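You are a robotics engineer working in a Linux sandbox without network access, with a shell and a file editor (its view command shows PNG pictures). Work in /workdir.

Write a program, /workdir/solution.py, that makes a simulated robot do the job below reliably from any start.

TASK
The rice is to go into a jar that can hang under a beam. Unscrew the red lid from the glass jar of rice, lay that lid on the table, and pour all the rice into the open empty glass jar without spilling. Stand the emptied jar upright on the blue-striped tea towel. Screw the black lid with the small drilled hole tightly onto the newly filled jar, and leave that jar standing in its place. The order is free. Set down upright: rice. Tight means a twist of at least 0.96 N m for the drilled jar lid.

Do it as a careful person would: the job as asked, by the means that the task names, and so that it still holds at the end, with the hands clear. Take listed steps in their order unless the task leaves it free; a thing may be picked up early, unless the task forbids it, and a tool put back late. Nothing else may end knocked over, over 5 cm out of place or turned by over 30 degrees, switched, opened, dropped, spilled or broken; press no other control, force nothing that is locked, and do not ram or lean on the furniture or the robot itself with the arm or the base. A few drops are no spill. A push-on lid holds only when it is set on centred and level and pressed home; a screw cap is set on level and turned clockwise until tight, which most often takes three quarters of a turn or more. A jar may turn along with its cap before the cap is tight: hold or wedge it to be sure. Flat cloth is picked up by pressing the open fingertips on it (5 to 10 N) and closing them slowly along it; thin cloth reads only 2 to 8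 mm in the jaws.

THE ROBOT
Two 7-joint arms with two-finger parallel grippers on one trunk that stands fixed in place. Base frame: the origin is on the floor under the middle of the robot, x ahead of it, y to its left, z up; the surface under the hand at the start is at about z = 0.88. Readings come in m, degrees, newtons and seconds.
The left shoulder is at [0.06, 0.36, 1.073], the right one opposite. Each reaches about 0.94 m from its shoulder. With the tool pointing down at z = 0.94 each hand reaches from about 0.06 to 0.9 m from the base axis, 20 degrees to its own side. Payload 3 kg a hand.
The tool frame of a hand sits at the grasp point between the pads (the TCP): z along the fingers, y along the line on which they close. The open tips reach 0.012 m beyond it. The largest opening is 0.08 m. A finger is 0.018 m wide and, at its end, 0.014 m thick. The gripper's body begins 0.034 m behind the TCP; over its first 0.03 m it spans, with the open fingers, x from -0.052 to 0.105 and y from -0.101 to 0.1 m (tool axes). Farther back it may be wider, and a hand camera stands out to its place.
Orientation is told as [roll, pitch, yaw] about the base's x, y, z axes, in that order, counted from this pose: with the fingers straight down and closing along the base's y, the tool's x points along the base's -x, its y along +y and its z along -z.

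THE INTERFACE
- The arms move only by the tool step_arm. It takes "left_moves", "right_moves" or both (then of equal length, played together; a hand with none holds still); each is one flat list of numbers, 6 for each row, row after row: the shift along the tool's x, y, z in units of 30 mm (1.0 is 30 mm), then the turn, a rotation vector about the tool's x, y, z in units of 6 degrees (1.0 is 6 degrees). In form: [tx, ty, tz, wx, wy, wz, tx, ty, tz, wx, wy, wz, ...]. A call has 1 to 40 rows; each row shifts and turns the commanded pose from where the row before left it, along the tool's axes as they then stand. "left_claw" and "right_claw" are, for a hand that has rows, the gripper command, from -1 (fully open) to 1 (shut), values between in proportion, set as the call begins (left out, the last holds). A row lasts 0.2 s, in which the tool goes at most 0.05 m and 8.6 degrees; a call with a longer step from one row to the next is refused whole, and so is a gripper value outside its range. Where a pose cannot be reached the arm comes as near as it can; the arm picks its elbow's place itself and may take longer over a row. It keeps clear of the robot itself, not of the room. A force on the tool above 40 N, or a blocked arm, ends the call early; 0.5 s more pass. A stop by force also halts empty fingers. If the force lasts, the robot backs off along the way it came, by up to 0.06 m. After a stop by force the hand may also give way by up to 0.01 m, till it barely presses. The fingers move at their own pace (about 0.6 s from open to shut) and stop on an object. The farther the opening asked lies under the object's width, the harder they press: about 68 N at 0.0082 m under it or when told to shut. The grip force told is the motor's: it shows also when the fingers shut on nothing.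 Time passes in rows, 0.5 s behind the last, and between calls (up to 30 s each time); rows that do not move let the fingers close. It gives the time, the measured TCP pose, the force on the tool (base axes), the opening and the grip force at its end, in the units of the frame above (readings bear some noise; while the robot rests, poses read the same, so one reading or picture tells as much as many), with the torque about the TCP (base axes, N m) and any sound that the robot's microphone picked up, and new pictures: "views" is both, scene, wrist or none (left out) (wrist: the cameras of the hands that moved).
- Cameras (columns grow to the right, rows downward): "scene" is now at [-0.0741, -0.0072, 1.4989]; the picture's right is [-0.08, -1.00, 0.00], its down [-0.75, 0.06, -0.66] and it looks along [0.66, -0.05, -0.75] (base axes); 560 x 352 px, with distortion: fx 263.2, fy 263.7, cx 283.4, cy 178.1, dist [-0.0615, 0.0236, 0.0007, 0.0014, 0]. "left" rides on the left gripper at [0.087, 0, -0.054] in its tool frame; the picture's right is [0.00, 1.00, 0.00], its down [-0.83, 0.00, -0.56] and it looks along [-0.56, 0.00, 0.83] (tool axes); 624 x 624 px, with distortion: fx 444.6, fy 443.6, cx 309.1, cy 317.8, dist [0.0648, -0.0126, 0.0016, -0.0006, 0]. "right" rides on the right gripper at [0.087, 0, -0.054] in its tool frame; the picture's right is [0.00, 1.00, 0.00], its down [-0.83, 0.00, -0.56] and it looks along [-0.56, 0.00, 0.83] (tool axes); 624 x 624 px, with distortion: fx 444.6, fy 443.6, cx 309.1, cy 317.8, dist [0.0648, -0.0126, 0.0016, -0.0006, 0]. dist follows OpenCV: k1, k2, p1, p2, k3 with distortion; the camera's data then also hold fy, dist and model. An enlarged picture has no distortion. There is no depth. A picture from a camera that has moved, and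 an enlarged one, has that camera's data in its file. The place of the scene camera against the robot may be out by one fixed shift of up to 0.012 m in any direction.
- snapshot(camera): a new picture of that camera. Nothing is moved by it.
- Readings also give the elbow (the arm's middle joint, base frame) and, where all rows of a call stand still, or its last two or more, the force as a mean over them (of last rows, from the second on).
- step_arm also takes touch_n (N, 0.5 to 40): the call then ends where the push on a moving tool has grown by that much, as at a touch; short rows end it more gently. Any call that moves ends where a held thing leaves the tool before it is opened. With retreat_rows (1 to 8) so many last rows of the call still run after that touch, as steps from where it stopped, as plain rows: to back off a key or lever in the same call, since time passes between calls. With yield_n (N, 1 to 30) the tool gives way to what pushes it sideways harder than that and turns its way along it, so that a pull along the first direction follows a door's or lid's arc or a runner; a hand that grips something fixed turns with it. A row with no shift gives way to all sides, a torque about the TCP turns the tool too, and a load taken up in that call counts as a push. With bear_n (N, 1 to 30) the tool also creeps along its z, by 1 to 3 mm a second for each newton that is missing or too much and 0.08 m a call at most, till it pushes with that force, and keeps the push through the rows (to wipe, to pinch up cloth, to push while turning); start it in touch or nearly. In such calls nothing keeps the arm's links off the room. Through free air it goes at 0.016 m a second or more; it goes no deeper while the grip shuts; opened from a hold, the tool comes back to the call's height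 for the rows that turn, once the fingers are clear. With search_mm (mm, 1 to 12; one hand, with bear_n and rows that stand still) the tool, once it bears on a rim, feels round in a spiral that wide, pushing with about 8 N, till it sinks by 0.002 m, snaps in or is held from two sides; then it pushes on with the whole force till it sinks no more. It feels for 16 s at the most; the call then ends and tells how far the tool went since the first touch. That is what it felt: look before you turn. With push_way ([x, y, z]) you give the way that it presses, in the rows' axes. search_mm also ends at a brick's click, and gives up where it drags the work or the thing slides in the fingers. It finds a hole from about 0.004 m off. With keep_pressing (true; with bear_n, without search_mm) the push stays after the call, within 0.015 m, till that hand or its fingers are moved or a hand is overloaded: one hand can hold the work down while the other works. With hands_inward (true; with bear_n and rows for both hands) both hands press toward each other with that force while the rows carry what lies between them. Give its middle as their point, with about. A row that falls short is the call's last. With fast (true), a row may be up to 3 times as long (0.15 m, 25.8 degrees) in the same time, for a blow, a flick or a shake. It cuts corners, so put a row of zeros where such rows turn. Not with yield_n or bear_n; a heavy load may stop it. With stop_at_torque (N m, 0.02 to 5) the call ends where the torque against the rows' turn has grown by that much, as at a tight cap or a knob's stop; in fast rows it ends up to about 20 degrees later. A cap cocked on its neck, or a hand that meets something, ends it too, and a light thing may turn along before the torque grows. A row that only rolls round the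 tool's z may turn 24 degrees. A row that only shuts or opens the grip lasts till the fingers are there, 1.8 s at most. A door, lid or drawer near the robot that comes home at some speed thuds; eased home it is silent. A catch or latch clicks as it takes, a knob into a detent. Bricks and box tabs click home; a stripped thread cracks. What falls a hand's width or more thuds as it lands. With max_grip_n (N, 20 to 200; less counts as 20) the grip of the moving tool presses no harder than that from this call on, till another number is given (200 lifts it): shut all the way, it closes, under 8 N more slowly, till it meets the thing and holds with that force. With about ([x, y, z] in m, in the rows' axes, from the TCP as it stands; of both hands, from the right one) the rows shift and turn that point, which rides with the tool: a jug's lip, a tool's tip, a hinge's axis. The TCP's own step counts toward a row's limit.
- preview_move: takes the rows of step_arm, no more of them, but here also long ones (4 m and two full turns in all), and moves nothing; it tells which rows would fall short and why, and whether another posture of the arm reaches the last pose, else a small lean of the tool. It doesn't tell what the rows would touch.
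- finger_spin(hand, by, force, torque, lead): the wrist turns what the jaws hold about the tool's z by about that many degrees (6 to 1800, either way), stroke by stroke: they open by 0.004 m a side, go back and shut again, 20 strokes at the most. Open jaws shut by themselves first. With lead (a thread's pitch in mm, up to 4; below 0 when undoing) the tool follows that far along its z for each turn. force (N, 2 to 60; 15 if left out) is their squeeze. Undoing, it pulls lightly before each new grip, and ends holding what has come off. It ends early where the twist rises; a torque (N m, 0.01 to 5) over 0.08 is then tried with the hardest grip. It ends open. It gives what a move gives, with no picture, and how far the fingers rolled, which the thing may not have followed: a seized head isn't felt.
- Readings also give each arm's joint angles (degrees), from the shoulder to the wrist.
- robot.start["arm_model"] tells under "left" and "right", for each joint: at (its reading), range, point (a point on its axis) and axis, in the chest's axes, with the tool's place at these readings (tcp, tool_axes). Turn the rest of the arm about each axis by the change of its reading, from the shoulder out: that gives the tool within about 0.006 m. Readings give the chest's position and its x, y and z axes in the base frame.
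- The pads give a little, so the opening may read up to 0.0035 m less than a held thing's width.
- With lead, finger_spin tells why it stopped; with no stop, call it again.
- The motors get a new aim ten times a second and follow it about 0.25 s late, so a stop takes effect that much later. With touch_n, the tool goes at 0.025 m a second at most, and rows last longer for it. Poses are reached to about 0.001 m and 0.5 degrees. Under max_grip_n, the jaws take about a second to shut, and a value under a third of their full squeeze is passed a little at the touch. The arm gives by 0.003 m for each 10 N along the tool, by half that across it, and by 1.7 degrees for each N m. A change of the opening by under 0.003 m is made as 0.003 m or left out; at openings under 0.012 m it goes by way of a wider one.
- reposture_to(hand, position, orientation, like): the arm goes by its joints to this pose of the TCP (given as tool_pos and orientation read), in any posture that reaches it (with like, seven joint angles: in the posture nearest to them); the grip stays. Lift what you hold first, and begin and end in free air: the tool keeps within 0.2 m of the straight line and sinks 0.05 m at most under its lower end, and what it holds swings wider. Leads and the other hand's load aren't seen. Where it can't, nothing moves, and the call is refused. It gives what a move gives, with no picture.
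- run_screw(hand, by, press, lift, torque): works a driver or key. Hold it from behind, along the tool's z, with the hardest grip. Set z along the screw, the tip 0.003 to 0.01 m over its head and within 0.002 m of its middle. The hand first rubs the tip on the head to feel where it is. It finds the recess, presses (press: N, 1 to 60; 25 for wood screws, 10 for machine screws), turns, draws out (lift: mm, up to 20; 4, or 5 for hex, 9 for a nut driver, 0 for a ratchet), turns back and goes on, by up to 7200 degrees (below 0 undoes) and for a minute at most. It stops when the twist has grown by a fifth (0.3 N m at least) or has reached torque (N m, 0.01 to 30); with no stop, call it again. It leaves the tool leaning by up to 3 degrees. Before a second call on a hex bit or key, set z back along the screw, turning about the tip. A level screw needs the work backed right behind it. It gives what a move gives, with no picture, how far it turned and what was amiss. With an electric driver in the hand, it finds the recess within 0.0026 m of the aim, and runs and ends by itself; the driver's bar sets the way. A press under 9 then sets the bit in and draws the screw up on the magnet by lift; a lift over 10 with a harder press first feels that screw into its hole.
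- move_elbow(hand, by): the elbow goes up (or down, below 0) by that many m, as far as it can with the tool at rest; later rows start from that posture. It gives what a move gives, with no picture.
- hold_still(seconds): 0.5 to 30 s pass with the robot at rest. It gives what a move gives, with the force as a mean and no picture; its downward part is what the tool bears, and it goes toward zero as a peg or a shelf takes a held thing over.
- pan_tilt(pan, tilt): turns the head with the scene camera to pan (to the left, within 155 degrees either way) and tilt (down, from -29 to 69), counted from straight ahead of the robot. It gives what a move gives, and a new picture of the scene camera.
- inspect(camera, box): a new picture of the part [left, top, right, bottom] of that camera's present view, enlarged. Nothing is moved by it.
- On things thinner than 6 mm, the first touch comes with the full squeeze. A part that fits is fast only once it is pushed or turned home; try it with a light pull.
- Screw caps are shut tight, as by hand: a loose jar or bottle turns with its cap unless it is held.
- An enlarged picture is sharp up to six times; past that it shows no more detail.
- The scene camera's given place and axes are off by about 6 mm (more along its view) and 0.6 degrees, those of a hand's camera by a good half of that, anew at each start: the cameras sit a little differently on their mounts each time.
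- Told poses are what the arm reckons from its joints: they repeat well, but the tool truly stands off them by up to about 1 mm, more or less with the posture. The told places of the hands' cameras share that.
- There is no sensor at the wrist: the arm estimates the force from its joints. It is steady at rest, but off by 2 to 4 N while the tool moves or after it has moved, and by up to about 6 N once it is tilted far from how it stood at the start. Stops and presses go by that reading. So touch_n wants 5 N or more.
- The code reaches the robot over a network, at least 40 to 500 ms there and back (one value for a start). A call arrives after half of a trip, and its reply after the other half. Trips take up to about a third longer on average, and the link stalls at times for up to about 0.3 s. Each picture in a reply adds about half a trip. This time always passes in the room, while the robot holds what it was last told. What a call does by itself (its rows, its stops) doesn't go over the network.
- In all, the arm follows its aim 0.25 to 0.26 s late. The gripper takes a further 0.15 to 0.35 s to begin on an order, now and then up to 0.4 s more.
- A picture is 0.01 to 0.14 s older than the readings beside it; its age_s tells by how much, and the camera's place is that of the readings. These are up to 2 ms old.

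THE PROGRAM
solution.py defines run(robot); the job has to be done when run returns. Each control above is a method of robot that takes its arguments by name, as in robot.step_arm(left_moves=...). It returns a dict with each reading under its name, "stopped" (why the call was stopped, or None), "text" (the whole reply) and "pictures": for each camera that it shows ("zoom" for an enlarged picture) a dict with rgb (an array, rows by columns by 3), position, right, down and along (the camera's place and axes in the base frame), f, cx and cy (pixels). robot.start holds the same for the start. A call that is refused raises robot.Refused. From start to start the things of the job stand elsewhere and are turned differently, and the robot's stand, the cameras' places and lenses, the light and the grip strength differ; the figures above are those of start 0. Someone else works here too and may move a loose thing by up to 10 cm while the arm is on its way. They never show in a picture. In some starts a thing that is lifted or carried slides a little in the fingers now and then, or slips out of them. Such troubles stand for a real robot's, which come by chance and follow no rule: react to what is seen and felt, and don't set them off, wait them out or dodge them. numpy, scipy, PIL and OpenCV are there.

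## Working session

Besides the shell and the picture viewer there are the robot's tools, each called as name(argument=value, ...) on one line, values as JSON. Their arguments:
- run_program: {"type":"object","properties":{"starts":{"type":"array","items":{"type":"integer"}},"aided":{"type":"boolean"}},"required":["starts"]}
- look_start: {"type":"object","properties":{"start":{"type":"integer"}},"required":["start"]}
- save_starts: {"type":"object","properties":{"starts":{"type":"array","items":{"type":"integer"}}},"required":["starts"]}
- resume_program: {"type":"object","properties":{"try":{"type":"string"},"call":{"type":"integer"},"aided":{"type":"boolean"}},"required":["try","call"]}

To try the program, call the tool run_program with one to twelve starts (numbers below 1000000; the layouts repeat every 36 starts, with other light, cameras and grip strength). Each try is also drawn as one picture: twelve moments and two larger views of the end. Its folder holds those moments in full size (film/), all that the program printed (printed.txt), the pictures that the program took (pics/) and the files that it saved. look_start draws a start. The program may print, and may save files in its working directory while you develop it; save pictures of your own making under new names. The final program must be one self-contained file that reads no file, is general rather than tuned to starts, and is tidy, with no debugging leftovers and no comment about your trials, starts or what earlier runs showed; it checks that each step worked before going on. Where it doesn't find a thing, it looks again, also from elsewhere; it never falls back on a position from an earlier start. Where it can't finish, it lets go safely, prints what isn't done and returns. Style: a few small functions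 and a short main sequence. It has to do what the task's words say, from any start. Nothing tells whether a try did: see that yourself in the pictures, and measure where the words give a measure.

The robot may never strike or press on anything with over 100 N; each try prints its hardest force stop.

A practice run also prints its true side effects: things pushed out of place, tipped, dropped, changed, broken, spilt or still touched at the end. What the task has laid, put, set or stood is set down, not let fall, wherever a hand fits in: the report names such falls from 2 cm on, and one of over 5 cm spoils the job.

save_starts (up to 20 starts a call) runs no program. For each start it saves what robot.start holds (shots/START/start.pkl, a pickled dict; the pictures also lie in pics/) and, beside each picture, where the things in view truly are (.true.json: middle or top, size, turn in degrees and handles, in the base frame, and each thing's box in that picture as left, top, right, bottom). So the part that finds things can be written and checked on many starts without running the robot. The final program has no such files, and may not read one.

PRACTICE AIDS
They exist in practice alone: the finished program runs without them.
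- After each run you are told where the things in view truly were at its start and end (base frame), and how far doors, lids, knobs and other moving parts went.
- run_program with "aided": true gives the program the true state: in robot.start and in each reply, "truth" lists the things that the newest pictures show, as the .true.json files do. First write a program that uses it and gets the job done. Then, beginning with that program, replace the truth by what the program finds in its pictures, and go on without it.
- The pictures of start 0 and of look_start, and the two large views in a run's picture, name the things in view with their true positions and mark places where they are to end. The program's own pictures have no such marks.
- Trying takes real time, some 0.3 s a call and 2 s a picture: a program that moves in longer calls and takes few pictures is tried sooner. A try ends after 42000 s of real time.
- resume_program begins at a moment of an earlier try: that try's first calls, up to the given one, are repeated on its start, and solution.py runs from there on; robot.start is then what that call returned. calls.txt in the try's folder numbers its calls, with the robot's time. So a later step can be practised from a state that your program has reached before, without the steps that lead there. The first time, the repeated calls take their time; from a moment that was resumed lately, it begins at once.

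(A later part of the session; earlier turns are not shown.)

View /workdir/dev/v.png

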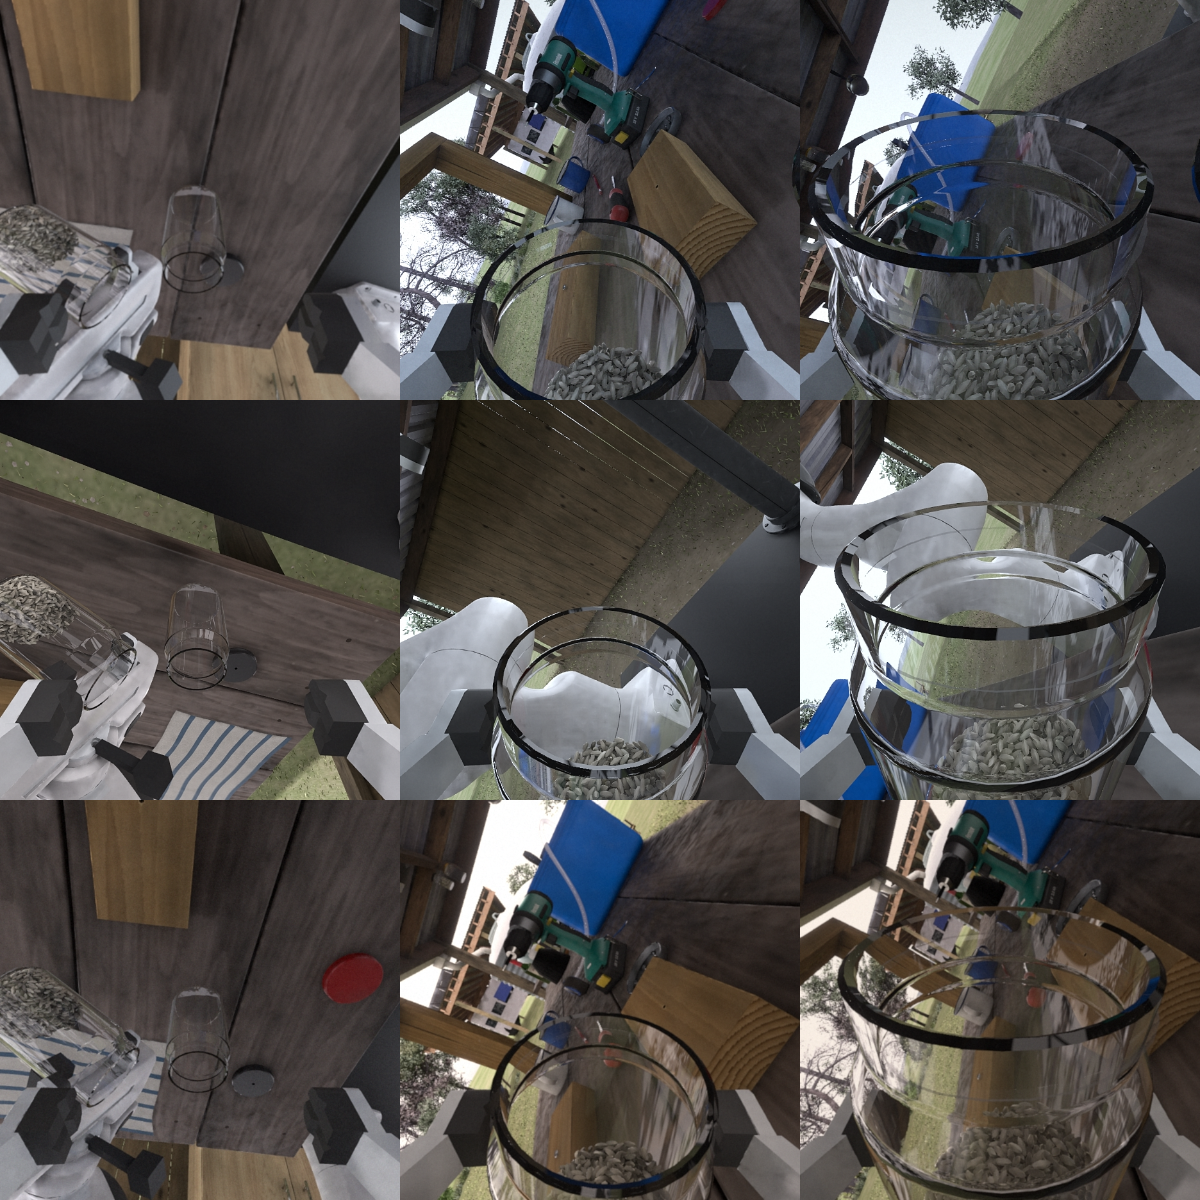

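```bash
cd /workdir && md5sum solution.py dev/final_v14.py && wc -l solution.py && python3 -m py_compile solution.py && grep -nE "open\(|pickle|truth|imwrite|\.save\(|np\.load" solution.py; ls
```

```text
764fd927a34f8cba7a75142c7bc52bb2  solution.py
764fd927a34f8cba7a75142c7bc52bb2  dev/final_v14.py
1294 solution.py
__pycache__
dev
pics
runs
shots
solution.py
src
start0
```

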